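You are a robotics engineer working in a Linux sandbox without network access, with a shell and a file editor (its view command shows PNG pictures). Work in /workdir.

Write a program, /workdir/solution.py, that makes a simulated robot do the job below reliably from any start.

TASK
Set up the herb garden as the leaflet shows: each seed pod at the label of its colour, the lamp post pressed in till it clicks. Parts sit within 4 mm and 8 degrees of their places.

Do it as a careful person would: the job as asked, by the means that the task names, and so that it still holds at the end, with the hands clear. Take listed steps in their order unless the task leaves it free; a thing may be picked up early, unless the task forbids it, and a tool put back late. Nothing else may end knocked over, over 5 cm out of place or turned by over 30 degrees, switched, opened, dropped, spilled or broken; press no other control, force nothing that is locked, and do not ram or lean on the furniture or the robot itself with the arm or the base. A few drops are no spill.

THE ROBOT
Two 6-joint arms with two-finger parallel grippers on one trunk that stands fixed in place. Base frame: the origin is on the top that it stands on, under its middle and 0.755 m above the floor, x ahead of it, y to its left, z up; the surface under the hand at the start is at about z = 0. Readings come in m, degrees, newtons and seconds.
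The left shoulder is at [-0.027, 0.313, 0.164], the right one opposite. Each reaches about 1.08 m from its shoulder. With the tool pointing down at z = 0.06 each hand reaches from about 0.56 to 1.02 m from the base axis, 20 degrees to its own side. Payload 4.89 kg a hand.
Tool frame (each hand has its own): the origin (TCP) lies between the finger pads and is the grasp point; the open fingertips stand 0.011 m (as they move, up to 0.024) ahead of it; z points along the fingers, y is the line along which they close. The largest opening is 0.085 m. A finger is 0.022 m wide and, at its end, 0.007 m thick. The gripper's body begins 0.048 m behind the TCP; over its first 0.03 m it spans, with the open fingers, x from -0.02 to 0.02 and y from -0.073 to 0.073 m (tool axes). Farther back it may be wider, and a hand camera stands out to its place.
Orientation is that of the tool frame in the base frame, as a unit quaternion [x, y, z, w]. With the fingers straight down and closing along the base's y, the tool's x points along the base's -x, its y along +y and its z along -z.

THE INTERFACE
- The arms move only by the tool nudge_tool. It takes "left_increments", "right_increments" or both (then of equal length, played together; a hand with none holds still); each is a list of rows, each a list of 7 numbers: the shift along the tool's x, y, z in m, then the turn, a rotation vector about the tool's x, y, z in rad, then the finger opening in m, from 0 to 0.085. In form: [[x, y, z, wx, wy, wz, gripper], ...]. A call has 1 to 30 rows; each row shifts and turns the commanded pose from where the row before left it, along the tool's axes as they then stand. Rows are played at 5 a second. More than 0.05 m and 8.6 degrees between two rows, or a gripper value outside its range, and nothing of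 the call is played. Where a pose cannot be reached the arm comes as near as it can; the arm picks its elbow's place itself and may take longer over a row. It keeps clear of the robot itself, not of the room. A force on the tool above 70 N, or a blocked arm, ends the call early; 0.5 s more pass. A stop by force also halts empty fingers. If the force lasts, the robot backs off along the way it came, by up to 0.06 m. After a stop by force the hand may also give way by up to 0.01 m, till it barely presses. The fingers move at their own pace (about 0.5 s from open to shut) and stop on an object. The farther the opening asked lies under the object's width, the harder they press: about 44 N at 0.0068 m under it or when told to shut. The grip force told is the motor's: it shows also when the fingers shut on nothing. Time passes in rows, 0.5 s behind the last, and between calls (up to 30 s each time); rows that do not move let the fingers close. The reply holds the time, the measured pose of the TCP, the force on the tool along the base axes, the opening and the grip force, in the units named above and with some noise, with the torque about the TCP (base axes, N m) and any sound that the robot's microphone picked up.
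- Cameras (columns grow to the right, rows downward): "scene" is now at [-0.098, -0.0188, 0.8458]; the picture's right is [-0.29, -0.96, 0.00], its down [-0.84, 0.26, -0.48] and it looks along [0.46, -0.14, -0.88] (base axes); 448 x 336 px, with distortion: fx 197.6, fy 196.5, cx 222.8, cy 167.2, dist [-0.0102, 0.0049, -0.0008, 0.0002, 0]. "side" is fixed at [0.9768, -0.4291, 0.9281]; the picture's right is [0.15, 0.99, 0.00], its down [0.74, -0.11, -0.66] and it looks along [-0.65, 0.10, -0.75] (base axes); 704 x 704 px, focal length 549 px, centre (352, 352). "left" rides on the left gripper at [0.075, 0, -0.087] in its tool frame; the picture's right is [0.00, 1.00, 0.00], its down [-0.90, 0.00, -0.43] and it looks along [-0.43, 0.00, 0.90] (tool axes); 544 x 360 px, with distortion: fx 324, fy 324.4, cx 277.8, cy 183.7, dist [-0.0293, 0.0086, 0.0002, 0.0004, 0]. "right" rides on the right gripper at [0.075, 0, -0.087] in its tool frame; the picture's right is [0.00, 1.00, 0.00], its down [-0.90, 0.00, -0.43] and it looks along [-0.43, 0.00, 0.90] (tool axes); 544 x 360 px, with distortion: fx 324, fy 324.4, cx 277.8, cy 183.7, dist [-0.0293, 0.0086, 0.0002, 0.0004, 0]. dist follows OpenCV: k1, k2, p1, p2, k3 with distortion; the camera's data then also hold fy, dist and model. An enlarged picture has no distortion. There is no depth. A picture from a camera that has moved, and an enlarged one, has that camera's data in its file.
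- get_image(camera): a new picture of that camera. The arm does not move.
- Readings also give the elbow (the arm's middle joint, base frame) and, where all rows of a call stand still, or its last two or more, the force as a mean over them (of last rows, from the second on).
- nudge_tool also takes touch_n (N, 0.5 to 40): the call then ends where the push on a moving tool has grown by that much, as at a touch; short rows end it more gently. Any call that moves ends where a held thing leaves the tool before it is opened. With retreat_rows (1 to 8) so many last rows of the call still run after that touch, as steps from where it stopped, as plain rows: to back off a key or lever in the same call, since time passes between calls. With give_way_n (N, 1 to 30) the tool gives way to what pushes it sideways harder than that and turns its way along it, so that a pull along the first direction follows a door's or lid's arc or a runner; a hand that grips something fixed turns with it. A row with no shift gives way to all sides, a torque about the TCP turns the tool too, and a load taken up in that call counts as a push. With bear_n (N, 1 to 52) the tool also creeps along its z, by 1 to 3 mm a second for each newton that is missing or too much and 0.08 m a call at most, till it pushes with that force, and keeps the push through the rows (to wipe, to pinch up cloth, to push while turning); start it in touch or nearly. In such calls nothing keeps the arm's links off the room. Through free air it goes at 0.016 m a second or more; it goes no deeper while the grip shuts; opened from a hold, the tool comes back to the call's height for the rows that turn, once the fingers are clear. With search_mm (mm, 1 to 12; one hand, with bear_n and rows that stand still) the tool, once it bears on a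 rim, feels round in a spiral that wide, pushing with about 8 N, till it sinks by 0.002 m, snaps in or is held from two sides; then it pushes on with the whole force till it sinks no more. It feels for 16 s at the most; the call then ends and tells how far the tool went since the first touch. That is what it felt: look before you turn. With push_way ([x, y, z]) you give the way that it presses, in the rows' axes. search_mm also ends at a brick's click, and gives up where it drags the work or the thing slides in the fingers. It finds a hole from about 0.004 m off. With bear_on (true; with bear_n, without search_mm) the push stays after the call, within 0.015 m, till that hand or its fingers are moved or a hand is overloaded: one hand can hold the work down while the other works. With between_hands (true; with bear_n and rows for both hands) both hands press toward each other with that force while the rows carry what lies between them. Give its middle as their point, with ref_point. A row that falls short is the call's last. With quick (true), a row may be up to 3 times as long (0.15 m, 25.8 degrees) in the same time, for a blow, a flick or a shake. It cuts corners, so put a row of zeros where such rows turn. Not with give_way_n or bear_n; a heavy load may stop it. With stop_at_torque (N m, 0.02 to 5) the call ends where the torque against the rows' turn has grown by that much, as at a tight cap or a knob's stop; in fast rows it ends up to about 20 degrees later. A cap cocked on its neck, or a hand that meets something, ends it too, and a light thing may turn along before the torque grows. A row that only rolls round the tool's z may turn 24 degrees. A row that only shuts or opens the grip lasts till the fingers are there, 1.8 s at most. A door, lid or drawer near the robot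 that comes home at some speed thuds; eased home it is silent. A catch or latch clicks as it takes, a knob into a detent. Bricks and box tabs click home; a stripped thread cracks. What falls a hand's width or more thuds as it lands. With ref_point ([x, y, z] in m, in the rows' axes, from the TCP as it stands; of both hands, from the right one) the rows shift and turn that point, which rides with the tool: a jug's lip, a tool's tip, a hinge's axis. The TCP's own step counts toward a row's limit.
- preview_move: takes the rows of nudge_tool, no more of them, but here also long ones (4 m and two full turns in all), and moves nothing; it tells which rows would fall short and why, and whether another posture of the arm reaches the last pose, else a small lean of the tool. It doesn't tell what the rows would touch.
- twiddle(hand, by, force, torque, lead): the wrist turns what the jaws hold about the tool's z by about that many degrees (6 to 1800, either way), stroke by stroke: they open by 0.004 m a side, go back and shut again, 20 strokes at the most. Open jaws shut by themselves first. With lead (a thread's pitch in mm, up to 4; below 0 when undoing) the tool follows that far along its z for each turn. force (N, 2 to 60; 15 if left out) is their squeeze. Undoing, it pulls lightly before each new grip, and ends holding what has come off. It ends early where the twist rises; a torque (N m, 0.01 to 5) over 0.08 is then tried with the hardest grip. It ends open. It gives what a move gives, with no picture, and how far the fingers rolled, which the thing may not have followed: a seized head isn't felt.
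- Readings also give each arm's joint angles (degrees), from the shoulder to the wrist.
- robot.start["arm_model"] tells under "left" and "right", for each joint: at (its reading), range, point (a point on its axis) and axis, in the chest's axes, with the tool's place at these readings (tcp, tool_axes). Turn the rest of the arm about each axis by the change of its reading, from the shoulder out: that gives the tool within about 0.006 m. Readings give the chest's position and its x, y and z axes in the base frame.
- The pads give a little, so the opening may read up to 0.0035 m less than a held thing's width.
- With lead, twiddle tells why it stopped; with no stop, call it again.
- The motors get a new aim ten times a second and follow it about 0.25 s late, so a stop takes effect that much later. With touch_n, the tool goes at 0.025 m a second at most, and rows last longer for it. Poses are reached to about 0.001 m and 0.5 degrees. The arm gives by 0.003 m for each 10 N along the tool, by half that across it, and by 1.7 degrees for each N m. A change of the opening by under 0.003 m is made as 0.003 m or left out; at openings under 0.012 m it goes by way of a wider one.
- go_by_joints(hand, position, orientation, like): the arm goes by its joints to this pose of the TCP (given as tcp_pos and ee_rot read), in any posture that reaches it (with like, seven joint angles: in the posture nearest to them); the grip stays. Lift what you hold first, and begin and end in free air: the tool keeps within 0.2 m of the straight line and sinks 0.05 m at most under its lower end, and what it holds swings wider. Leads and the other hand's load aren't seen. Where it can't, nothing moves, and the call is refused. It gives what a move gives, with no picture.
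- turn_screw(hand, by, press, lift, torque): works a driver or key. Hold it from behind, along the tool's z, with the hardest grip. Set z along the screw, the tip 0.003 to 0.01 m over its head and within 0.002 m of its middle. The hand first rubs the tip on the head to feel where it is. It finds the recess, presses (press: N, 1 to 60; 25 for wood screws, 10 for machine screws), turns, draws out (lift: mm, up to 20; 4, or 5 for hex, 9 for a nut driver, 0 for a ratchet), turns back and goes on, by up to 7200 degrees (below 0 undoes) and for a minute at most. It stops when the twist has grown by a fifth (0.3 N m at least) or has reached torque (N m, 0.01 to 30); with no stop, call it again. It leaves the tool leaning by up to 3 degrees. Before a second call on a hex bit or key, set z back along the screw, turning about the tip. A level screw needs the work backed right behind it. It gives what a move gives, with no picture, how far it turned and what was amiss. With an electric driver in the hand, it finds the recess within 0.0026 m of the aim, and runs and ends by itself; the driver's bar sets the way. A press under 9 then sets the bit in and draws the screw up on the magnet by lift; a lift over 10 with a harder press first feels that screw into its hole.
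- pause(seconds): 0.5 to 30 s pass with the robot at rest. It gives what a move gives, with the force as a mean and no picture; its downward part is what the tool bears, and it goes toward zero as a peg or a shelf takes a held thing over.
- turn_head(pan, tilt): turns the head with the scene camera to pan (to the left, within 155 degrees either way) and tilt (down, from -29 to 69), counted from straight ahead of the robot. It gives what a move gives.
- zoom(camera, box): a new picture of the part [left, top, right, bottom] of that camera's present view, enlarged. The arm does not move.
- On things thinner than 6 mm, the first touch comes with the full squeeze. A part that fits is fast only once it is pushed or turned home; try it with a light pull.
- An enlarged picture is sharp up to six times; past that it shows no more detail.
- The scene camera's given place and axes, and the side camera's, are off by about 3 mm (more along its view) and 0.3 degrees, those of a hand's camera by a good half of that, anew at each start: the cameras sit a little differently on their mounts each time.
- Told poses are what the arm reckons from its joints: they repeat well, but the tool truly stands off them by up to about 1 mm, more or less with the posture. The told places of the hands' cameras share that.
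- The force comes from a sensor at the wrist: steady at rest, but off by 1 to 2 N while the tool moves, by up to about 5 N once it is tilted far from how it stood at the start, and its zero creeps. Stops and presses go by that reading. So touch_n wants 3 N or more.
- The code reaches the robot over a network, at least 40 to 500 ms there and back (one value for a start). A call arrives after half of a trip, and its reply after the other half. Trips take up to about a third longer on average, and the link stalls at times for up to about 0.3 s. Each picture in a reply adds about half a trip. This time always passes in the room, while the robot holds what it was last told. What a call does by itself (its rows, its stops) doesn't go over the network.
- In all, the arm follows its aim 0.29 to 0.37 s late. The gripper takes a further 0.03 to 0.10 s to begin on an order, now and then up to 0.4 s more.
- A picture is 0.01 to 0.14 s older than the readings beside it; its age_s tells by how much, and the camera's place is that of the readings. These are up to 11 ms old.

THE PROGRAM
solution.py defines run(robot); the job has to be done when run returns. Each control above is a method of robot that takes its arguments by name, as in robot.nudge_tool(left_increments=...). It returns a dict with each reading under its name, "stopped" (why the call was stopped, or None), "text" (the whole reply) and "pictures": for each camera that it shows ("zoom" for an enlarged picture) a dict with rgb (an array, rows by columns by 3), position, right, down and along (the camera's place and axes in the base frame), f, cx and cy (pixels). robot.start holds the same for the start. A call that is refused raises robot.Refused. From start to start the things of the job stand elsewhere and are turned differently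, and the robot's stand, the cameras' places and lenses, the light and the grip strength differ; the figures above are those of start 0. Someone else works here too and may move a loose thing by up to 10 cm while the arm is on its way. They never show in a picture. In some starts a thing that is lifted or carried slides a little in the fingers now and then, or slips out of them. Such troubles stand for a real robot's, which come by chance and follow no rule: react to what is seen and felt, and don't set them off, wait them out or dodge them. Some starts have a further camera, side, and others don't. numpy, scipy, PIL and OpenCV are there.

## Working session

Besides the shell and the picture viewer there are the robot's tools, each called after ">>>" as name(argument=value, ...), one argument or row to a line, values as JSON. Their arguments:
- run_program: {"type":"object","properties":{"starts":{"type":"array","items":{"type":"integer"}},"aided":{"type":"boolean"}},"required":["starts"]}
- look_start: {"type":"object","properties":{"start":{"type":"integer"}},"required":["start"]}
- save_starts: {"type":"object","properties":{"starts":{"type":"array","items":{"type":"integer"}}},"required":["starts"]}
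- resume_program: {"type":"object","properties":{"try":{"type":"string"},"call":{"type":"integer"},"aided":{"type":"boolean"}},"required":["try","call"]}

Start 0 reads:
time_s: 0.0
left_tcp_pos: [0.4671, -0.0866, 0.2922]
left_ee_rot: [0.0, 1.0, 0.0, 0.0]
left_wrist_force: [0.0, -0.1, 0.0]
left_moment: [0.0, -0.01, 0.0]
left_width: 0.0851
left_grip_force: 0.0
left_joint angles: [39.3, 19.9, 0.0, 74.4, 94.3, 90.0, 39.3]
left_elbow: [0.168, 0.3232, 0.5641]
right_tcp_pos: [0.1731, -0.814, 0.2772]
right_ee_rot: [0.0, 1.0, 0.001, 0.001]
right_wrist_force: [-0.1, -0.1, 0.2]
right_moment: [0.02, -0.01, 0.0]
right_width: 0.0851
right_grip_force: 0.0
right_joint angles: [-93.1, -13.6, 0.0, 112.1, 98.3, 89.9, -93.1]
right_elbow: [0.0719, -0.32, 0.5769]
chest position: [0.0, -0.0002, 0.1639]
chest axes: [[1.0, 0.0, 0.0], [0.0, 1.0, 0.0], [0.0, 0.0, 1.0]]
head pan, tilt: [-16.9, 61.6]
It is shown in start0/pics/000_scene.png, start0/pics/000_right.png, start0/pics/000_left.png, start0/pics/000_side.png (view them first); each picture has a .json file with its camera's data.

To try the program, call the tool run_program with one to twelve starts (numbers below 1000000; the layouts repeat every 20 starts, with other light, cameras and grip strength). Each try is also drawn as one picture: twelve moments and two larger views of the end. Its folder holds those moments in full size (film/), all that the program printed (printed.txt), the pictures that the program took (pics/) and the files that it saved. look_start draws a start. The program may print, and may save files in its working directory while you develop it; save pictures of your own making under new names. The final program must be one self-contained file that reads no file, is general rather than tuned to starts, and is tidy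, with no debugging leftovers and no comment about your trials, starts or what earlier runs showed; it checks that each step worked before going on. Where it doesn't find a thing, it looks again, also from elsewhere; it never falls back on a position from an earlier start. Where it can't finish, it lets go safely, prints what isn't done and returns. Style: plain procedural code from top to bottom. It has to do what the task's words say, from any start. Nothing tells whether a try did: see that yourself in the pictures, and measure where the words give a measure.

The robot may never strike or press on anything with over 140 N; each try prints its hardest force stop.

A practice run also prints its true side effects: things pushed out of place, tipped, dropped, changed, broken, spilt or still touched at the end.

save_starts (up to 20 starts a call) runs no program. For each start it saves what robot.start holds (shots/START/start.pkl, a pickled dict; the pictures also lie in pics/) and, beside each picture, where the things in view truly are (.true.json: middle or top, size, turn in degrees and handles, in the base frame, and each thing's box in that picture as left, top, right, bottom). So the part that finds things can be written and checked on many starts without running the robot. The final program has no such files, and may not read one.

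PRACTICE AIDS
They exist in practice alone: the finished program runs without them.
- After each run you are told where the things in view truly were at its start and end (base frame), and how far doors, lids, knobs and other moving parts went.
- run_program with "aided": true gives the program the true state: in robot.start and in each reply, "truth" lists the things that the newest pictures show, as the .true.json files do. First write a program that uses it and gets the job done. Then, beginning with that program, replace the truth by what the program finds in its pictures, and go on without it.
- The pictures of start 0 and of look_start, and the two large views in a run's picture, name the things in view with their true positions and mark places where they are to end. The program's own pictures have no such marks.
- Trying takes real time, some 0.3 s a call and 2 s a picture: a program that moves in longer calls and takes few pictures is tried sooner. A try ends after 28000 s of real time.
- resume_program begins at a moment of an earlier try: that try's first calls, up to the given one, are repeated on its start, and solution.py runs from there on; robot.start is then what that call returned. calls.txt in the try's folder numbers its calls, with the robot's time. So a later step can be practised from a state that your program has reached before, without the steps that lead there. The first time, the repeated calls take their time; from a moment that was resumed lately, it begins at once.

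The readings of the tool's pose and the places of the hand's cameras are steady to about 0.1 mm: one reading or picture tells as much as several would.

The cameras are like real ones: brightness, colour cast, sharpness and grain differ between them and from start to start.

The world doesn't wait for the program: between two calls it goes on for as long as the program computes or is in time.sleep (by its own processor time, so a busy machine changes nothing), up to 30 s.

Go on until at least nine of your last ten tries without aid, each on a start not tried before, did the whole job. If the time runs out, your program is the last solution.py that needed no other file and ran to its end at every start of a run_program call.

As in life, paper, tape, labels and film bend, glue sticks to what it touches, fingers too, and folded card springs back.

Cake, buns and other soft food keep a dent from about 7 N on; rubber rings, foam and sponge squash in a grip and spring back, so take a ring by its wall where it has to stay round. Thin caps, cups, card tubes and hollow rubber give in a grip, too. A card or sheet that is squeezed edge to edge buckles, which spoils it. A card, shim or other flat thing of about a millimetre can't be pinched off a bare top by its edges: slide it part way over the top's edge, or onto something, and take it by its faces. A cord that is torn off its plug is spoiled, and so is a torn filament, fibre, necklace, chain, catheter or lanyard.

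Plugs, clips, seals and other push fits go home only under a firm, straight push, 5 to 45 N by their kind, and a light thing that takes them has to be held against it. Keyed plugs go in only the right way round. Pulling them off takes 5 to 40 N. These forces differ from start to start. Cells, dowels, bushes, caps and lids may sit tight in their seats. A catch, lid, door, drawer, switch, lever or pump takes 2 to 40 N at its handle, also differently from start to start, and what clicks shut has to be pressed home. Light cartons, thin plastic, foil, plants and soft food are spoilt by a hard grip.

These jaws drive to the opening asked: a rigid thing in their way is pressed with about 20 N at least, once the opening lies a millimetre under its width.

```bash
cd /workdir; ls -laR . | head -50; for f in start0/pics/*.json; do echo $f; cat $f; echo; done; nproc; python3 -V
```

```text
.:
total 16
drwxr-xr-x  4 agent agent 4096 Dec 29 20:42 .
drwxr-xr-x 22 root  root  4096 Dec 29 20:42 ..
drwxr-xr-x  2 agent agent 4096 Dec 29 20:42 pics
drwxr-xr-x  3 agent agent 4096 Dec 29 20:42 start0

./pics:
total 8
drwxr-xr-x 2 agent agent 4096 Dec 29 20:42 .
drwxr-xr-x 4 agent agent 4096 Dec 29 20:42 ..

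./start0:
total 12
drwxr-xr-x 3 agent agent 4096 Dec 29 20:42 .
drwxr-xr-x 4 agent agent 4096 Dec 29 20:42 ..
drwxr-xr-x 2 agent agent 4096 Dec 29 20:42 pics

./start0/pics:
total 1508
drwxr-xr-x 2 agent agent   4096 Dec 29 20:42 .
drwxr-xr-x 3 agent agent   4096 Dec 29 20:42 ..
-rw-r--r-- 1 agent agent    272 Jan  1  1970 000_left.json
-rw-r--r-- 1 agent agent 297572 Jan  1  1970 000_left.png
-rw-r--r-- 1 agent agent    274 Jan  1  1970 000_right.json
-rw-r--r-- 1 agent agent 250748 Jan  1  1970 000_right.png
-rw-r--r-- 1 agent agent    279 Jan  1  1970 000_scene.json
-rw-r--r-- 1 agent agent 237620 Jan  1  1970 000_scene.png
-rw-r--r-- 1 agent agent    197 Jan  1  1970 000_side.json
-rw-r--r-- 1 agent agent 724597 Jan  1  1970 000_side.png
start0/pics/000_left.json
{"position": [0.392, -0.0862, 0.3796], "right": [0.0009, 1.0, -0.001], "down": [0.902, -0.0004, 0.4319], "along": [0.4319, -0.0012, -0.902], "f": 324.0, "cx": 277.8, "cy": 183.7, "fy": 324.4, "dist": [-0.0293, 0.0086, 0.0002, 0.0004, 0], "model": "radial", "age_s": 0.036}
start0/pics/000_right.json
{"position": [0.0974, -0.8138, 0.3642], "right": [0.0005, 1.0, 0.0017], "down": [0.9013, -0.0011, 0.4331], "along": [0.4331, 0.0013, -0.9013], "f": 324.0, "cx": 277.8, "cy": 183.7, "fy": 324.4, "dist": [-0.0293, 0.0086, 0.0002, 0.0004, 0], "model": "radial", "age_s": 0.043}
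start0/pics/000_scene.json
{"position": [-0.098, -0.0188, 0.8458], "right": [-0.2907, -0.9568, 0.0], "down": [-0.8413, 0.2556, -0.4763], "along": [0.4558, -0.1385, -0.8793], "f": 197.6, "cx": 222.8, "cy": 167.2, "fy": 196.5, "dist": [-0.0102, 0.0049, -0.0008, 0.0002, 0], "model": "radial", "age_s": 0.029}
start0/pics/000_side.json
{"position": [0.9768, -0.4291, 0.9281], "right": [0.1488, 0.9889, 0.0], "down": [0.741, -0.1115, -0.6621], "along": [-0.6548, 0.0985, -0.7494], "f": 549.3, "cx": 352.0, "cy": 352.0, "age_s": 0.032}
2
Python 3.13.15
```

View /workdir/start0/pics/000_scene.png

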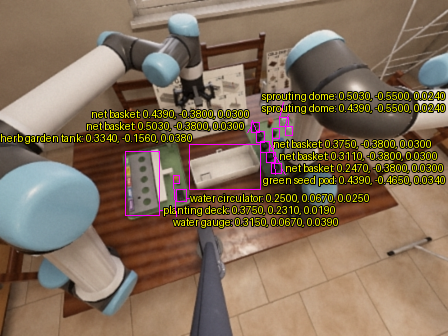

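View /workdir/start0/pics/000_side.png

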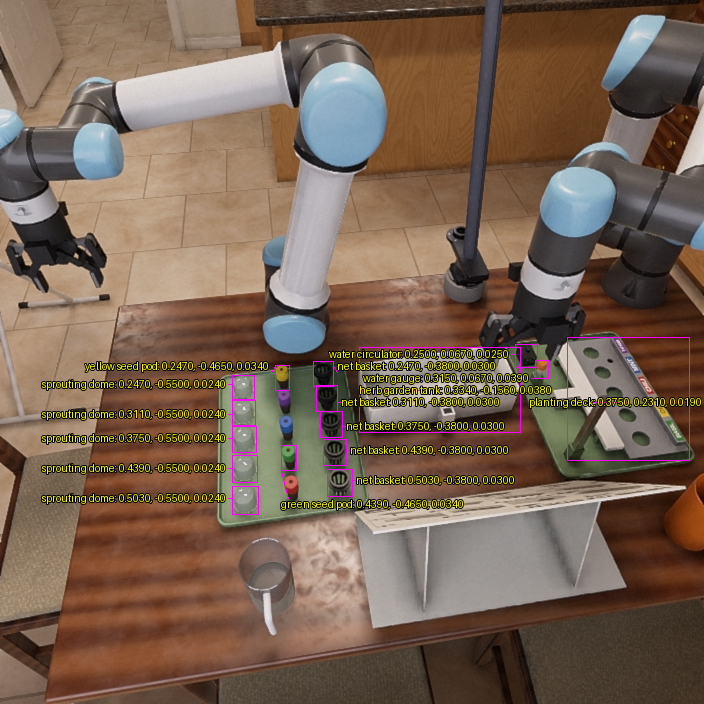

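View /workdir/start0/pics/000_left.png

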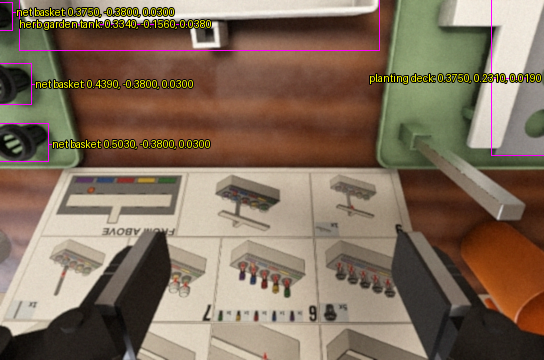

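View /workdir/start0/pics/000_right.png

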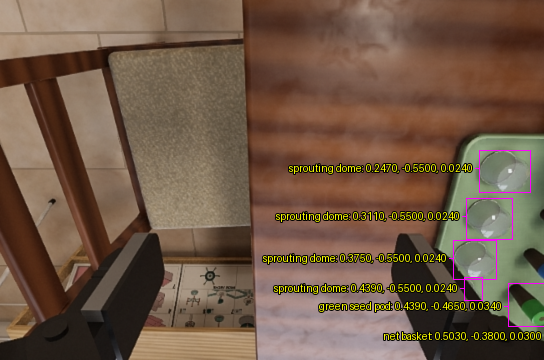

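>>> save_starts(
  starts=[0,1,2,3,4,5,6,7,8,9,10,11,12,13,14,15,16,17,18,19],
)

```text
shots/0: start.pkl, pics/000_scene.true.json, pics/000_right.true.json, pics/000_left.true.json, pics/000_side.true.json
shots/1: start.pkl, pics/000_scene.true.json, pics/000_right.true.json, pics/000_left.true.json, pics/000_side.true.json
shots/2: start.pkl, pics/000_scene.true.json, pics/000_right.true.json, pics/000_left.true.json, pics/000_side.true.json
shots/3: start.pkl, pics/000_scene.true.json, pics/000_right.true.json, pics/000_left.true.json, pics/000_side.true.json
shots/4: start.pkl, pics/000_scene.true.json, pics/000_right.true.json, pics/000_left.true.json, pics/000_side.true.json
shots/5: start.pkl, pics/000_scene.true.json, pics/000_right.true.json, pics/000_left.true.json, pics/000_side.true.json
shots/6: start.pkl, pics/000_scene.true.json, pics/000_right.true.json, pics/000_left.true.json, pics/000_side.true.json
shots/7: start.pkl, pics/000_scene.true.json, pics/000_right.true.json, pics/000_left.true.json, pics/000_side.true.json
shots/8: start.pkl, pics/000_scene.true.json, pics/000_right.true.json, pics/000_left.true.json, pics/000_side.true.json
shots/9: start.pkl, pics/000_scene.true.json, pics/000_right.true.json, pics/000_left.true.json, pics/000_side.true.json
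shots/10: start.pkl, pics/000_scene.true.json, pics/000_right.true.json, pics/000_left.true.json, pics/000_side.true.json
shots/11: start.pkl, pics/000_scene.true.json, pics/000_right.true.json, pics/000_left.true.json, pics/000_side.true.json
shots/12: start.pkl, pics/000_scene.true.json, pics/000_right.true.json, pics/000_left.true.json, pics/000_side.true.json
shots/13: start.pkl, pics/000_scene.true.json, pics/000_right.true.json, pics/000_left.true.json, pics/000_side.true.json
shots/14: start.pkl, pics/000_scene.true.json, pics/000_right.true.json, pics/000_left.true.json, pics/000_side.true.json
shots/15: start.pkl, pics/000_scene.true.json, pics/000_right.true.json, pics/000_left.true.json, pics/000_side.true.json
shots/16: start.pkl, pics/000_scene.true.json, pics/000_right.true.json, pics/000_left.true.json, pics/000_side.true.json
shots/17: start.pkl, pics/000_scene.true.json, pics/000_right.true.json, pics/000_left.true.json, pics/000_side.true.json
shots/18: start.pkl, pics/000_scene.true.json, pics/000_right.true.json, pics/000_left.true.json, pics/000_side.true.json
shots/19: start.pkl, pics/000_scene.true.json, pics/000_right.true.json, pics/000_left.true.json, pics/000_side.true.json
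```

```bash
cd /workdir; ls shots/0 shots/0/pics; cat shots/0/pics/000_side.true.json; echo; cat shots/0/pics/000_scene.true.json; python3 -c "
import pickle
s=pickle.load(open('shots/0/start.pkl','rb'))
for k,v in s.items():
    if k=='pictures':
        for c,p in v.items(): print(c,{a:(b if a!='rgb' else b.shape) for a,b in p.items()})
    else: print(k,':',v)
"
```

```text
shots/0:
pics
start.pkl

shots/0/pics:
000_left.json
000_left.png
000_left.true.json
000_right.json
000_right.png
000_right.true.json
000_scene.json
000_scene.png
000_scene.true.json
000_side.json
000_side.png
000_side.true.json
{"time_s": 0.0, "things": [{"name": "herb garden tank", "centre": [0.334, -0.156, 0.038], "size": [0.3, 0.144, 0.076], "yaw": -88.0, "tilt": 0, "foot_top_z": [0.0, 0.076], "box": [359, 347, 520, 432]}, {"name": "water circulator", "centre": [0.25, 0.067, 0.025], "size": [0.04, 0.03, 0.038], "yaw": 0.0, "tilt": 0, "foot_top_z": [0.006, 0.044], "box": [515, 344, 537, 367]}, {"name": "planting deck", "centre": [0.375, 0.231, 0.019], "size": [0.3, 0.12, 0.026], "yaw": -180.0, "tilt": 0, "foot_top_z": [0.006, 0.032], "box": [567, 337, 689, 460]}, {"name": "water gauge", "centre": [0.315, 0.067, 0.039], "size": [0.019, 0.018, 0.065], "yaw": -90.0, "tilt": 0, "foot_top_z": [0.006, 0.071], "box": [535, 360, 548, 378]}, {"name": "net basket", "centre": [0.247, -0.38, 0.03], "size": [0.043, 0.041, 0.047], "yaw": -90.0, "tilt": 0, "foot_top_z": [0.006, 0.053], "box": [313, 361, 333, 386]}, {"name": "sprouting dome", "centre": [0.247, -0.55, 0.024], "size": [0.042, 0.042, 0.036], "yaw": -90.0, "tilt": 0, "foot_top_z": [0.006, 0.042], "box": [232, 375, 254, 399]}, {"name": "net basket", "centre": [0.311, -0.38, 0.03], "size": [0.043, 0.041, 0.047], "yaw": -90.0, "tilt": 0, "foot_top_z":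 [0.006, 0.053], "box": [316, 385, 337, 411]}, {"name": "sprouting dome", "centre": [0.311, -0.55, 0.024], "size": [0.042, 0.042, 0.036], "yaw": -90.0, "tilt": 0, "foot_top_z": [0.006, 0.042], "box": [232, 400, 255, 425]}, {"name": "net basket", "centre": [0.375, -0.38, 0.03], "size": [0.043, 0.041, 0.047], "yaw": -90.0, "tilt": 0, "foot_top_z": [0.006, 0.053], "box": [320, 411, 342, 437]}, {"name": "sprouting dome", "centre": [0.375, -0.55, 0.024], "size": [0.042, 0.042, 0.036], "yaw": -90.0, "tilt": 0, "foot_top_z": [0.006, 0.042], "box": [232, 426, 256, 452]}, {"name": "net basket", "centre": [0.439, -0.38, 0.03], "size": [0.043, 0.041, 0.047], "yaw": -90.0, "tilt": 0, "foot_top_z": [0.006, 0.053], "box": [323, 439, 346, 465]}, {"name": "sprouting dome", "centre": [0.439, -0.55, 0.024], "size": [0.042, 0.042, 0.036], "yaw": -90.0, "tilt": 0, "foot_top_z": [0.006, 0.042], "box": [232, 455, 257, 482]}, {"name": "net basket", "centre": [0.503, -0.38, 0.03], "size": [0.043, 0.041, 0.047], "yaw": -90.0, "tilt": 0, "foot_top_z": [0.006, 0.053], "box": [327, 469, 352, 496]}, {"name": "sprouting dome", "centre": [0.503, -0.55, 0.024], "size": [0.042, 0.042, 0.036], "yaw": -90.0, "tilt": 0, "foot_top_z": [0.006, 0.042], "box": [232, 486, 258, 514]}, {"name": "green seed pod", "centre": [0.439, -0.465, 0.034], "size": [0.025, 0.024, 0.056], "yaw": -90.0, "tilt": 0, "foot_top_z": [0.006, 0.062], "box": [281, 445, 296, 470]}, {"name": "yellow seed pod", "centre": [0.247, -0.465, 0.034], "size": [0.025, 0.024, 0.056], "yaw": -90.0, "tilt": 0, "foot_top_z": [0.006, 0.062], "box": [275, 365, 289, 390]}]}
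{"time_s": 0.0, "things": [{"name": "herb garden tank", "centre": [0.334, -0.156, 0.038], "size": [0.3, 0.144, 0.076], "yaw": -88.0, "tilt": 0, "foot_top_z": [0.0, 0.076], "box": [189, 144, 260, 189]}, {"name": "water circulator", "centre": [0.25, 0.067, 0.025], "size": [0.04, 0.03, 0.038], "yaw": 0.0, "tilt": 0, "foot_top_z": [0.006, 0.044], "box": [176, 189, 186, 201]}, {"name": "planting deck", "centre": [0.375, 0.231, 0.019], "size": [0.3, 0.12, 0.026], "yaw": -180.0, "tilt": 0, "foot_top_z": [0.006, 0.032], "box": [125, 151, 159, 215]}, {"name": "water gauge", "centre": [0.315, 0.067, 0.039], "size": [0.019, 0.018, 0.065], "yaw": -90.0, "tilt": 0, "foot_top_z": [0.006, 0.071], "box": [173, 175, 179, 183]}, {"name": "net basket", "centre": [0.247, -0.38, 0.03], "size": [0.043, 0.041, 0.047], "yaw": -90.0, "tilt": 0, "foot_top_z": [0.006, 0.053], "box": [271, 163, 281, 173]}, {"name": "sprouting dome", "centre": [0.247, -0.55, 0.024], "size": [0.042, 0.042, 0.036], "yaw": -90.0, "tilt": 0, "foot_top_z": [0.006, 0.042]}, {"name": "net basket", "centre": [0.311, -0.38, 0.03], "size": [0.043, 0.041, 0.047], "yaw": -90.0, "tilt": 0, "foot_top_z": [0.006, 0.053], "box": [266, 152, 275, 162]}, {"name": "sprouting dome", "centre": [0.311, -0.55, 0.024], "size": [0.042, 0.042, 0.036], "yaw": -90.0, "tilt": 0, "foot_top_z": [0.006, 0.042]}, {"name": "net basket", "centre": [0.375, -0.38, 0.03], "size": [0.043, 0.041, 0.047], "yaw": -90.0, "tilt": 0, "foot_top_z": [0.006, 0.053], "box": [260, 141, 269, 152]}, {"name": "sprouting dome", "centre": [0.375, -0.55, 0.024], "size": [0.042, 0.042, 0.036], "yaw": -90.0, "tilt": 0, "foot_top_z": [0.006, 0.042]}, {"name": "net basket", "centre": [0.439, -0.38, 0.03], "size": [0.043, 0.041, 0.047], "yaw": -90.0, "tilt": 0, "foot_top_z": [0.006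, 0.053], "box": [256, 131, 264, 142]}, {"name": "sprouting dome", "centre": [0.439, -0.55, 0.024], "size": [0.042, 0.042, 0.036], "yaw": -90.0, "tilt": 0, "foot_top_z": [0.006, 0.042], "box": [285, 126, 292, 135]}, {"name": "net basket", "centre": [0.503, -0.38, 0.03], "size": [0.043, 0.041, 0.047], "yaw": -90.0, "tilt": 0, "foot_top_z": [0.006, 0.053], "box": [251, 122, 259, 132]}, {"name": "sprouting dome", "centre": [0.503, -0.55, 0.024], "size": [0.042, 0.042, 0.036], "yaw": -90.0, "tilt": 0, "foot_top_z": [0.006, 0.042], "box": [279, 117, 288, 126]}, {"name": "green seed pod", "centre": [0.439, -0.465, 0.034], "size": [0.025, 0.024, 0.056], "yaw": -90.0, "tilt": 0, "foot_top_z": [0.006, 0.062], "box": [272, 128, 279, 138]}, {"name": "yellow seed pod", "centre": [0.247, -0.465, 0.034], "size": [0.025, 0.024, 0.056], "yaw": -90.0, "tilt": 0, "foot_top_z": [0.006, 0.062]}]}stopped : None
text : time_s: 0.0
left_tcp_pos: [0.4671, -0.0866, 0.2922]
left_ee_rot: [0.0, 1.0, 0.0, 0.0]
left_wrist_force: [0.0, -0.1, 0.0]
left_moment: [0.0, -0.01, 0.0]
left_width: 0.0851
left_grip_force: 0.0
left_joint angles: [39.3, 19.9, 0.0, 74.4, 94.3, 90.0, 39.3]
left_elbow: [0.168, 0.3232, 0.5641]
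right_tcp_pos: [0.1731, -0.814, 0.2772]
right_ee_rot: [0.0, 1.0, 0.001, 0.001]
right_wrist_force: [-0.1, -0.1, 0.2]
right_moment: [0.02, -0.01, 0.0]
right_width: 0.0851
right_grip_force: 0.0
right_joint angles: [-93.1, -13.6, 0.0, 112.1, 98.3, 89.9, -93.1]
right_elbow: [0.0719, -0.32, 0.5769]
chest position: [0.0, -0.0002, 0.1639]
chest axes: [[1.0, 0.0, 0.0], [0.0, 1.0, 0.0], [0.0, 0.0, 1.0]]
head pan, tilt: [-16.9, 61.6]
time_s : 0.0
left_tcp_pos : [0.4671, -0.0866, 0.2922]
left_ee_rot : [0.0, 1.0, 0.0, 0.0]
left_wrist_force : [0.0, -0.1, 0.0]
left_moment : [0.0, -0.01, 0.0]
left_width : 0.0851
left_grip_force : 0.0
left_joint angles : [39.3, 19.9, 0.0, 74.4, 94.3, 90.0, 39.3]
left_elbow : [0.168, 0.3232, 0.5641]
right_tcp_pos : [0.1731, -0.814, 0.2772]
right_ee_rot : [0.0, 1.0, 0.001, 0.001]
right_wrist_force : [-0.1, -0.1, 0.2]
right_moment : [0.02, -0.01, 0.0]
right_width : 0.0851
right_grip_force : 0.0
right_joint angles : [-93.1, -13.6, 0.0, 112.1, 98.3, 89.9, -93.1]
right_elbow : [0.0719, -0.32, 0.5769]
chest position : [0.0, -0.0002, 0.1639]
chest axes : [[1.0, 0.0, 0.0], [0.0, 1.0, 0.0], [0.0, 0.0, 1.0]]
head pan, tilt : [-16.9, 61.6]
scene {'position': array([-0.098 , -0.0188,  0.8458]), 'right': array([-0.2907, -0.9568,  0.    ]), 'down': array([-0.8413,  0.2556, -0.4763]), 'along': array([ 0.4558, -0.1385, -0.8793]), 'f': 197.6, 'cx': 222.8, 'cy': 167.2, 'fy': 196.5, 'dist': array([-0.0102,  0.0049, -0.0008,  0.0002,  0.    ]), 'model': 'radial', 'age_s': 0.029, 'rgb': (336, 448, 3)}
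right {'position': array([ 0.0974, -0.8138,  0.3642]), 'right': array([5.0e-04, 1.0e+00, 1.7e-03]), 'down': array([ 0.9013, -0.0011,  0.4331]), 'along': array([ 0.4331,  0.0013, -0.9013]), 'f': 324.0, 'cx': 277.8, 'cy': 183.7, 'fy': 324.4, 'dist': array([-0.0293,  0.0086,  0.0002,  0.0004,  0.    ]), 'model': 'radial', 'age_s': 0.043, 'rgb': (360, 544, 3)}
left {'position': array([ 0.392 , -0.0862,  0.3796]), 'right': array([ 9.e-04,  1.e+00, -1.e-03]), 'down': array([ 9.020e-01, -4.000e-04,  4.319e-01]), 'along': array([ 0.4319, -0.0012, -0.902 ]), 'f': 324.0, 'cx': 277.8, 'cy': 183.7, 'fy': 324.4, 'dist': array([-0.0293,  0.0086,  0.0002,  0.0004,  0.    ]), 'model': 'radial', 'age_s': 0.036, 'rgb': (360, 544, 3)}
side {'position': array([ 0.9768, -0.4291,  0.9281]), 'right': array([0.1488, 0.9889, 0.    ]), 'down': array([ 0.741 , -0.1115, -0.6621]), 'along': array([-0.6548,  0.0985, -0.7494]), 'f': 549.3, 'cx': 352.0, 'cy': 352.0, 'age_s': 0.032, 'rgb': (704, 704, 3)}
arm_model : {'left': {'at': [39.32, 19.94, 0.01, 74.36, 94.33, 90.0, 39.31], 'range': [[-170.0, 170.0], [-95.0, 112.0], [0.0, 0.0], [2.0, 164.0], [-66.0, 273.0], [-170.0, 170.0], [-175.0, 175.0]], 'point': [[0.06, 0.42, 0.0], [-0.0274, 0.3132, 0.0], [-0.0274, 0.3132, 0.0], [0.1677, 0.3227, 0.3995], [0.4701, 0.0751, 0.3701], [0.3897, -0.0232, 0.3701], [0.4671, -0.0866, 0.2701]], 'axis': [[0.0, 0.0, -1.0], [0.6336, 0.7737, 0.0], [0.0, 0.0, 0.0], [0.6336, 0.7737, 0.0], [-0.6336, -0.7737, 0.0], [0.7737, -0.6336, 0.0004], [-0.0003, 0.0003, 1.0]], 'slides': [False, False, False, False, False, False, False], 'tcp': [0.4671, -0.0866, 0.1281], 'tool_axes': [[-1.0, 0.0001, -0.0003], [0.0001, 1.0, -0.0003], [0.0003, -0.0003, -1.0]]}, 'right': {'at': [-93.12, -13.62, 0.01, 112.05, 98.29, 89.92, -93.13], 'range': [[-170.0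, 170.0], [-95.0, 112.0], [0.0, 0.0], [2.0, 164.0], [-66.0, 273.0], [-170.0, 170.0], [-175.0, 175.0]], 'point': [[0.06, -0.42, 0.0], [0.1978, -0.4275, 0.0], [0.1978, -0.4275, 0.0], [0.0724, -0.3205, 0.4131], [0.0513, -0.7077, 0.3556], [0.1781, -0.7146, 0.3556], [0.1728, -0.8142, 0.2553]], 'axis': [[0.0, 0.0, 1.0], [0.9985, -0.0545, 0.0], [0.0, 0.0, 0.0], [0.9985, -0.0545, 0.0], [-0.9985, 0.0545, 0.0], [0.0545, 0.9985, 0.0026], [0.0015, 0.0026, -1.0]], 'slides': [False, False, False, False, False, False, False], 'tcp': [0.1731, -0.8138, 0.1133], 'tool_axes': [[-1.0, -0.0002, -0.0015], [-0.0002, 1.0, 0.0026], [0.0015, 0.0026, -1.0]]}}
```

```bash
cd /workdir; mkdir -p dev tmp; cat > dev/mont.py <<'E'
import sys, numpy as np, cv2
def mont(ims, cols, size=None):
    if size: ims=[cv2.resize(i,size,interpolation=cv2.INTER_AREA if size[0]<i.shape[1] else cv2.INTER_CUBIC) for i in ims]
    h=max(i.shape[0] for i in ims); w=max(i.shape[1] for i in ims)
    rows=(len(ims)+cols-1)//cols
    M=np.zeros((rows*h,cols*w,3),np.uint8)
    for k,i in enumerate(ims):
        r,c=divmod(k,cols); M[r*h:r*h+i.shape[0],c*w:c*w+i.shape[1]]=i
    return M
if __name__=='__main__':
    out=sys.argv[1]; cols=int(sys.argv[2]); sc=float(sys.argv[3])
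    ims=[]
    for f in sys.argv[4:]:
        i=cv2.imread(f); i=cv2.resize(i,None,fx=sc,fy=sc,interpolation=cv2.INTER_AREA if sc<1 else cv2.INTER_CUBIC)
        cv2.putText(i,'/'.join(f.split('/')[-3:]),(3,12),0,0.4,(0,255,255),1); ims.append(i)
    cv2.imwrite(out,mont(ims,cols))
E
python3 dev/mont.py tmp/a.png 3 0.85 shots/{1,2,3,4,5,6}/pics/000_side.png; python3 dev/mont.py tmp/b.png 4 1 shots/{0,1,2,3,4,5,6,7,8,9,10,11}/pics/000_scene.png
python3 - <<'E'
import json,pickle,glob
for s in range(20):
    st=pickle.load(open(f'shots/{s}/start.pkl','rb'))
    T={}
    for f in glob.glob(f'shots/{s}/pics/*.true.json'):
        for t in json.load(open(f))['things']:
            T[(t['name'],tuple(t['centre']))]=t
    print(s, list(st['pictures']), st['left_tcp_pos'], st['right_tcp_pos'], st['chest position'], st['head pan, tilt'], st['pictures']['scene']['position'])
    for k,t in sorted(T.items()):
        if ('basket' in k[0] or 'dome' in k[0]) and s>1: continue
        print('   ',t['name'],t['centre'],t['size'],t['yaw'],t['tilt'], {a:b for a,b in t.items() if a not in('name','centre','size','yaw','tilt','box','foot_top_z')})
E
```

```text
0 ['scene', 'right', 'left', 'side'] [0.4671, -0.0866, 0.2922] [0.1731, -0.814, 0.2772] [0.0, -0.0002, 0.1639] [-16.9, 61.6] [-0.098  -0.0188  0.8458]
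    green seed pod [0.439, -0.465, 0.034] [0.025, 0.024, 0.056] -90.0 0 {}
    herb garden tank [0.334, -0.156, 0.038] [0.3, 0.144, 0.076] -88.0 0 {}
    net basket [0.247, -0.38, 0.03] [0.043, 0.041, 0.047] -90.0 0 {}
    net basket [0.311, -0.38, 0.03] [0.043, 0.041, 0.047] -90.0 0 {}
    net basket [0.375, -0.38, 0.03] [0.043, 0.041, 0.047] -90.0 0 {}
    net basket [0.439, -0.38, 0.03] [0.043, 0.041, 0.047] -90.0 0 {}
    net basket [0.503, -0.38, 0.03] [0.043, 0.041, 0.047] -90.0 0 {}
    planting deck [0.375, 0.231, 0.019] [0.3, 0.12, 0.026] -180.0 0 {}
    sprouting dome [0.247, -0.55, 0.024] [0.042, 0.042, 0.036] -90.0 0 {}
    sprouting dome [0.311, -0.55, 0.024] [0.042, 0.042, 0.036] -90.0 0 {}
    sprouting dome [0.375, -0.55, 0.024] [0.042, 0.042, 0.036] -90.0 0 {}
    sprouting dome [0.439, -0.55, 0.024] [0.042, 0.042, 0.036] -90.0 0 {}
    sprouting dome [0.503, -0.55, 0.024] [0.042, 0.042, 0.036] -90.0 0 {}
    water circulator [0.25, 0.067, 0.025] [0.04, 0.03, 0.038] 0.0 0 {}
    water gauge [0.315, 0.067, 0.039] [0.019, 0.018, 0.065] -90.0 0 {}
    yellow seed pod [0.247, -0.465, 0.034] [0.025, 0.024, 0.056] -90.0 0 {}
1 ['scene', 'right', 'left', 'side'] [0.3837, -0.0594, 0.321] [0.4016, -0.4864, 0.2943] [0.0002, -0.0001, 0.1641] [-15.5, 62.4] [-0.0984 -0.0172  0.8449]
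    green seed pod [0.439, -0.465, 0.034] [0.025, 0.024, 0.056] -90.0 0 {}
    herb garden tank [0.287, -0.16, 0.038] [0.3, 0.144, 0.076] 33.0 0 {}
    net basket [0.247, -0.38, 0.03] [0.043, 0.041, 0.047] -90.0 0 {}
    net basket [0.311, -0.359, 0.03] [0.043, 0.041, 0.047] -118.0 0 {}
    net basket [0.375, -0.38, 0.03] [0.043, 0.041, 0.047] -90.0 0 {}
    net basket [0.439, -0.38, 0.03] [0.043, 0.041, 0.047] -90.0 0 {}
    net basket [0.503, -0.38, 0.03] [0.043, 0.041, 0.047] -90.0 0 {}
    planting deck [0.375, 0.231, 0.019] [0.3, 0.12, 0.026] -180.0 0 {}
    sprouting dome [0.247, -0.55, 0.024] [0.042, 0.042, 0.036] -90.0 0 {}
    sprouting dome [0.311, -0.55, 0.024] [0.042, 0.042, 0.036] -90.0 0 {}
    sprouting dome [0.375, -0.55, 0.024] [0.042, 0.042, 0.036] -90.0 0 {}
    sprouting dome [0.439, -0.55, 0.024] [0.042, 0.042, 0.036] -90.0 0 {}
    sprouting dome [0.503, -0.55, 0.024] [0.042, 0.042, 0.036] -90.0 0 {}
    water circulator [0.25, 0.067, 0.025] [0.04, 0.03, 0.038] 0.0 0 {}
    water gauge [0.315, 0.067, 0.039] [0.019, 0.018, 0.065] -90.0 0 {}
    yellow seed pod [0.247, -0.465, 0.034] [0.025, 0.024, 0.056] -90.0 0 {}
2 ['scene', 'right', 'left', 'side'] [0.3881, -0.0098, 0.3557] [0.2084, -0.9174, 0.3386] [0.0001, -0.0, 0.1641] [-15.3, 61.2] [-0.097  -0.0173  0.8462]
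    green seed pod [0.439, -0.465, 0.034] [0.025, 0.024, 0.056] -90.0 0 {}
    herb garden tank [0.351, -0.147, 0.038] [0.3, 0.144, 0.076] -86.0 0 {}
    planting deck [0.375, 0.231, 0.019] [0.3, 0.12, 0.026] -180.0 0 {}
    water circulator [0.25, 0.067, 0.025] [0.04, 0.03, 0.038] 0.0 0 {}
    water gauge [0.315, 0.067, 0.039] [0.019, 0.018, 0.065] -90.0 0 {}
    yellow seed pod [0.247, -0.465, 0.034] [0.025, 0.024, 0.056] -90.0 0 {}
3 ['scene', 'right', 'left', 'side'] [0.3879, -0.0178, 0.3578] [0.2078, -0.9209, 0.2809] [-0.0001, 0.0, 0.1639] [-10.7, 60.7] [-0.0952 -0.0123  0.8468]
    green seed pod [0.439, -0.465, 0.034] [0.025, 0.024, 0.056] -90.0 0 {}
    herb garden tank [0.33, -0.142, 0.038] [0.3, 0.144, 0.076] -88.0 0 {}
    planting deck [0.36, 0.25, 0.019] [0.3, 0.12, 0.026] -177.0 0 {}
    water circulator [0.244, 0.079, 0.025] [0.04, 0.03, 0.038] 3.0 0 {}
    water gauge [0.353, 0.059, 0.039] [0.019, 0.018, 0.065] 104.0 0 {}
    yellow seed pod [0.247, -0.465, 0.034] [0.025, 0.024, 0.056] -90.0 0 {}
4 ['scene', 'right', 'left', 'side'] [0.4754, -0.0009, 0.2868] [0.2085, -0.9214, 0.3307] [0.0001, -0.0001, 0.1639] [-13.4, 61.1] [-0.0964 -0.0151  0.8463]
    green seed pod [0.439, -0.465, 0.034] [0.025, 0.024, 0.056] -90.0 0 {}
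    herb garden tank [0.327, -0.086, 0.038] [0.3, 0.144, 0.076] 1.0 0 {}
    planting deck [0.375, 0.231, 0.019] [0.3, 0.12, 0.026] -180.0 0 {}
    water circulator [0.25, 0.067, 0.025] [0.04, 0.03, 0.038] 0.0 0 {}
    water gauge [0.315, 0.067, 0.039] [0.019, 0.018, 0.065] -90.0 0 {}
    yellow seed pod [0.247, -0.465, 0.034] [0.025, 0.024, 0.056] -90.0 0 {}
5 ['scene', 'right', 'left', 'side'] [0.3853, -0.0467, 0.3371] [0.2071, -0.9241, 0.2805] [0.0001, 0.0001, 0.164] [-8.5, 59.1] [-0.0931 -0.01    0.8486]
    green seed pod [0.439, -0.465, 0.034] [0.025, 0.024, 0.056] -90.0 0 {}
    herb garden tank [0.343, -0.154, 0.038] [0.3, 0.144, 0.076] -89.0 0 {}
    planting deck [0.375, 0.231, 0.019] [0.3, 0.12, 0.026] -180.0 0 {}
    water circulator [0.25, 0.067, 0.025] [0.04, 0.03, 0.038] 0.0 0 {}
    water gauge [0.325, 0.047, 0.039] [0.019, 0.018, 0.065] 31.0 0 {}
    yellow seed pod [0.247, -0.465, 0.034] [0.025, 0.024, 0.056] -90.0 0 {}
6 ['scene', 'right', 'left', 'side'] [0.3844, -0.053, 0.333] [0.208, -0.9163, 0.3334] [-0.0, 0.0, 0.1641] [-17.6, 61.5] [-0.0982 -0.0197  0.8458]
    green seed pod [0.439, -0.465, 0.034] [0.025, 0.024, 0.056] -90.0 0 {}
    herb garden tank [0.362, -0.15, 0.038] [0.3, 0.144, 0.076] 8.0 0 {}
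    planting deck [0.375, 0.231, 0.019] [0.3, 0.12, 0.026] -180.0 0 {}
    water circulator [0.25, 0.067, 0.025] [0.04, 0.03, 0.038] 0.0 0 {}
    water gauge [0.318, 0.041, 0.039] [0.019, 0.018, 0.065] 136.0 0 {}
    yellow seed pod [0.247, -0.465, 0.034] [0.025, 0.024, 0.056] -90.0 0 {}
7 ['scene', 'right', 'left', 'side'] [0.387, -0.037, 0.3678] [0.2074, -0.9212, 0.2809] [-0.0, -0.0001, 0.1639] [-19.1, 61.1] [-0.0968 -0.022   0.8436]
    green seed pod [0.439, -0.465, 0.034] [0.025, 0.024, 0.056] -90.0 0 {}
    herb garden tank [0.29, -0.154, 0.038] [0.3, 0.144, 0.076] 26.0 0 {}
    planting deck [0.375, 0.231, 0.019] [0.3, 0.12, 0.026] -180.0 0 {}
    water circulator [0.25, 0.067, 0.025] [0.04, 0.03, 0.038] 0.0 0 {}
    water gauge [0.315, 0.067, 0.039] [0.019, 0.018, 0.065] -90.0 0 {}
    yellow seed pod [0.247, -0.465, 0.034] [0.025, 0.024, 0.056] -90.0 0 {}
8 ['scene', 'right', 'left', 'side'] [0.3884, -0.0146, 0.3677] [0.1732, -0.8127, 0.2987] [-0.0, 0.0001, 0.164] [-12.1, 60.7] [-0.0956 -0.0139  0.8468]
    green seed pod [0.439, -0.465, 0.034] [0.025, 0.024, 0.056] -90.0 0 {}
    herb garden tank [0.327, -0.118, 0.038] [0.3, 0.144, 0.076] -5.0 0 {}
    planting deck [0.375, 0.231, 0.019] [0.3, 0.12, 0.026] -180.0 0 {}
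    water circulator [0.25, 0.067, 0.025] [0.04, 0.03, 0.038] 0.0 0 {}
    water gauge [0.315, 0.067, 0.039] [0.019, 0.018, 0.065] -90.0 0 {}
    yellow seed pod [0.247, -0.465, 0.034] [0.025, 0.024, 0.056] -90.0 0 {}
9 ['scene', 'right', 'left', 'side'] [0.4743, -0.0114, 0.2993] [0.1754, -0.8163, 0.3465] [0.0, 0.0, 0.1639] [-13.0, 60.7] [-0.0958 -0.0148  0.8467]
    green seed pod [0.439, -0.465, 0.034] [0.025, 0.024, 0.056] -90.0 0 {}
    herb garden tank [0.354, -0.118, 0.038] [0.3, 0.144, 0.076] -175.0 0 {}
    planting deck [0.375, 0.231, 0.019] [0.3, 0.12, 0.026] -180.0 0 {}
    water circulator [0.25, 0.067, 0.025] [0.04, 0.03, 0.038] 0.0 0 {}
    water gauge [0.352, 0.052, 0.039] [0.019, 0.018, 0.065] 105.0 0 {}
    yellow seed pod [0.247, -0.465, 0.034] [0.025, 0.024, 0.056] -90.0 0 {}
10 ['scene', 'right', 'left', 'side'] [0.3881, -0.0049, 0.3599] [0.3913, -0.485, 0.3676] [0.0001, 0.0001, 0.1639] [-18.1, 61.8] [-0.0987 -0.0201  0.8454]
    green seed pod [0.439, -0.465, 0.034] [0.025, 0.024, 0.056] -90.0 0 {}
    herb garden tank [0.305, -0.148, 0.038] [0.3, 0.144, 0.076] -153.0 0 {}
    planting deck [0.375, 0.231, 0.019] [0.3, 0.12, 0.026] -180.0 0 {}
    water circulator [0.25, 0.067, 0.025] [0.04, 0.03, 0.038] 0.0 0 {}
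    water gauge [0.315, 0.067, 0.039] [0.019, 0.018, 0.065] -90.0 0 {}
    yellow seed pod [0.247, -0.465, 0.034] [0.025, 0.024, 0.056] -90.0 0 {}
11 ['scene', 'right', 'left', 'side'] [0.474, -0.0241, 0.2764] [0.342, -0.5153, 0.3285] [0.0, -0.0001, 0.1641] [-16.7, 61.8] [-0.098  -0.0186  0.8452]
    green seed pod [0.439, -0.465, 0.034] [0.025, 0.024, 0.056] -90.0 0 {}
    herb garden tank [0.329, -0.134, 0.038] [0.3, 0.144, 0.076] 27.0 0 {}
    planting deck [0.367, 0.245, 0.019] [0.3, 0.12, 0.026] 178.0 0 {}
    water circulator [0.236, 0.086, 0.025] [0.04, 0.03, 0.038] -2.0 0 {}
    water gauge [0.356, 0.064, 0.039] [0.019, 0.018, 0.065] 154.0 0 {}
    yellow seed pod [0.247, -0.465, 0.034] [0.025, 0.024, 0.056] -90.0 0 {}
12 ['scene', 'right', 'left', 'side'] [0.388, -0.0212, 0.3608] [0.2064, -0.9278, 0.3494] [-0.0, 0.0, 0.1641] [-12.3, 61.5] [-0.0966 -0.0139  0.8458]
    green seed pod [0.439, -0.465, 0.034] [0.025, 0.024, 0.056] -90.0 0 {}
    herb garden tank [0.295, -0.129, 0.038] [0.3, 0.144, 0.076] 162.0 0 {}
    planting deck [0.375, 0.231, 0.019] [0.3, 0.12, 0.026] -180.0 0 {}
    water circulator [0.25, 0.067, 0.025] [0.04, 0.03, 0.038] 0.0 0 {}
    water gauge [0.315, 0.067, 0.039] [0.019, 0.018, 0.065] -90.0 0 {}
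    yellow seed pod [0.247, -0.465, 0.034] [0.025, 0.024, 0.056] -90.0 0 {}
13 ['scene', 'right', 'left', 'side'] [0.3851, -0.0491, 0.3247] [0.3831, -0.4828, 0.2881] [0.0001, 0.0, 0.164] [-12.5, 60.2] [-0.0952 -0.0144  0.8473]
    green seed pod [0.439, -0.465, 0.034] [0.025, 0.024, 0.056] -90.0 0 {}
    herb garden tank [0.354, -0.127, 0.038] [0.3, 0.144, 0.076] 19.0 0 {}
    planting deck [0.375, 0.231, 0.019] [0.3, 0.12, 0.026] -180.0 0 {}
    water circulator [0.25, 0.067, 0.025] [0.04, 0.03, 0.038] 0.0 0 {}
    water gauge [0.315, 0.067, 0.039] [0.019, 0.018, 0.065] -90.0 0 {}
    yellow seed pod [0.247, -0.465, 0.034] [0.025, 0.024, 0.056] -90.0 0 {}
14 ['scene', 'right', 'left', 'side'] [0.3849, -0.0512, 0.2954] [0.3746, -0.5054, 0.3182] [0.0, 0.0001, 0.164] [-19.5, 61.2] [-0.0984 -0.0219  0.8462]
    green seed pod [0.439, -0.465, 0.034] [0.025, 0.024, 0.056] -90.0 0 {}
    herb garden tank [0.348, -0.156, 0.038] [0.3, 0.144, 0.076] -92.0 0 {}
    planting deck [0.375, 0.231, 0.019] [0.3, 0.12, 0.026] -180.0 0 {}
    water circulator [0.25, 0.067, 0.025] [0.04, 0.03, 0.038] 0.0 0 {}
    water gauge [0.315, 0.067, 0.039] [0.019, 0.018, 0.065] -90.0 0 {}
    yellow seed pod [0.247, -0.465, 0.034] [0.025, 0.024, 0.056] -90.0 0 {}
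15 ['scene', 'right', 'left', 'side'] [0.3845, -0.0558, 0.365] [0.2081, -0.918, 0.3333] [-0.0, 0.0001, 0.1639] [-13.3, 62.3] [-0.0977 -0.0148  0.8449]
    green seed pod [0.389, -0.465, 0.034] [0.025, 0.024, 0.056] -90.0 0 {}
    herb garden tank [0.293, -0.138, 0.038] [0.3, 0.144, 0.076] -149.0 0 {}
    planting deck [0.325, 0.231, 0.019] [0.3, 0.12, 0.026] -180.0 0 {}
    water circulator [0.2, 0.067, 0.025] [0.04, 0.03, 0.038] 0.0 0 {}
    water gauge [0.265, 0.067, 0.039] [0.019, 0.018, 0.065] -90.0 0 {}
    yellow seed pod [0.197, -0.465, 0.034] [0.025, 0.024, 0.056] -90.0 0 {}
16 ['scene', 'right', 'left', 'side'] [0.4652, -0.0914, 0.3089] [0.1719, -0.8121, 0.3644] [-0.0001, 0.0001, 0.1641] [-11.7, 59.7] [-0.0945 -0.0137  0.8479]
    green seed pod [0.439, -0.465, 0.034] [0.025, 0.024, 0.056] -90.0 0 {}
    herb garden tank [0.333, -0.16, 0.038] [0.3, 0.144, 0.076] -92.0 0 {}
    planting deck [0.375, 0.231, 0.019] [0.3, 0.12, 0.026] -180.0 0 {}
    water circulator [0.25, 0.067, 0.025] [0.04, 0.03, 0.038] 0.0 0 {}
    water gauge [0.315, 0.067, 0.039] [0.019, 0.018, 0.065] -90.0 0 {}
    yellow seed pod [0.247, -0.465, 0.034] [0.025, 0.024, 0.056] -90.0 0 {}
17 ['scene', 'right', 'left', 'side'] [0.3851, -0.0483, 0.3366] [0.2079, -0.9172, 0.2853] [0.0001, -0.0, 0.1639] [-12.7, 60.7] [-0.0958 -0.0145  0.8467]
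    green seed pod [0.439, -0.465, 0.034] [0.025, 0.024, 0.056] -90.0 0 {}
    herb garden tank [0.353, -0.179, 0.038] [0.3, 0.144, 0.076] -159.0 0 {}
    planting deck [0.368, 0.233, 0.019] [0.3, 0.12, 0.026] 178.0 0 {}
    water circulator [0.238, 0.073, 0.025] [0.04, 0.03, 0.038] -2.0 0 {}
    water gauge [0.316, 0.047, 0.039] [0.019, 0.018, 0.065] -62.0 0 {}
    yellow seed pod [0.247, -0.465, 0.034] [0.025, 0.024, 0.056] -90.0 0 {}
18 ['scene', 'right', 'left', 'side'] [0.386, -0.0449, 0.3714] [0.3906, -0.4802, 0.2759] [-0.0002, 0.0001, 0.164] [-15.5, 60.4] [-0.0963 -0.0178  0.8471]
    green seed pod [0.439, -0.465, 0.034] [0.025, 0.024, 0.056] -90.0 0 {}
    herb garden tank [0.35, -0.15, 0.038] [0.3, 0.144, 0.076] -90.0 0 {}
    planting deck [0.375, 0.231, 0.019] [0.3, 0.12, 0.026] -180.0 0 {}
    water circulator [0.25, 0.067, 0.025] [0.04, 0.03, 0.038] 0.0 0 {}
    water gauge [0.315, 0.067, 0.039] [0.019, 0.018, 0.065] -90.0 0 {}
    yellow seed pod [0.247, -0.465, 0.034] [0.025, 0.024, 0.056] -90.0 0 {}
19 ['scene', 'right', 'left', 'side'] [0.4716, -0.0596, 0.2632] [0.2072, -0.9245, 0.2697] [0.0, 0.0001, 0.164] [-9.8, 60.4] [-0.0947 -0.0113  0.8472]
    green seed pod [0.436, -0.457, 0.034] [0.025, 0.024, 0.056] -90.0 0 {}
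    herb garden tank [0.31, -0.13, 0.038] [0.3, 0.144, 0.076] -90.0 0 {}
    planting deck [0.369, 0.252, 0.019] [0.3, 0.12, 0.026] -179.0 0 {}
    water circulator [0.245, 0.087, 0.025] [0.04, 0.03, 0.038] 1.0 0 {}
    water gauge [0.344, 0.067, 0.039] [0.019, 0.018, 0.065] 9.0 0 {}
    yellow seed pod [0.244, -0.459, 0.034] [0.025, 0.024, 0.056] -90.0 0 {}
```

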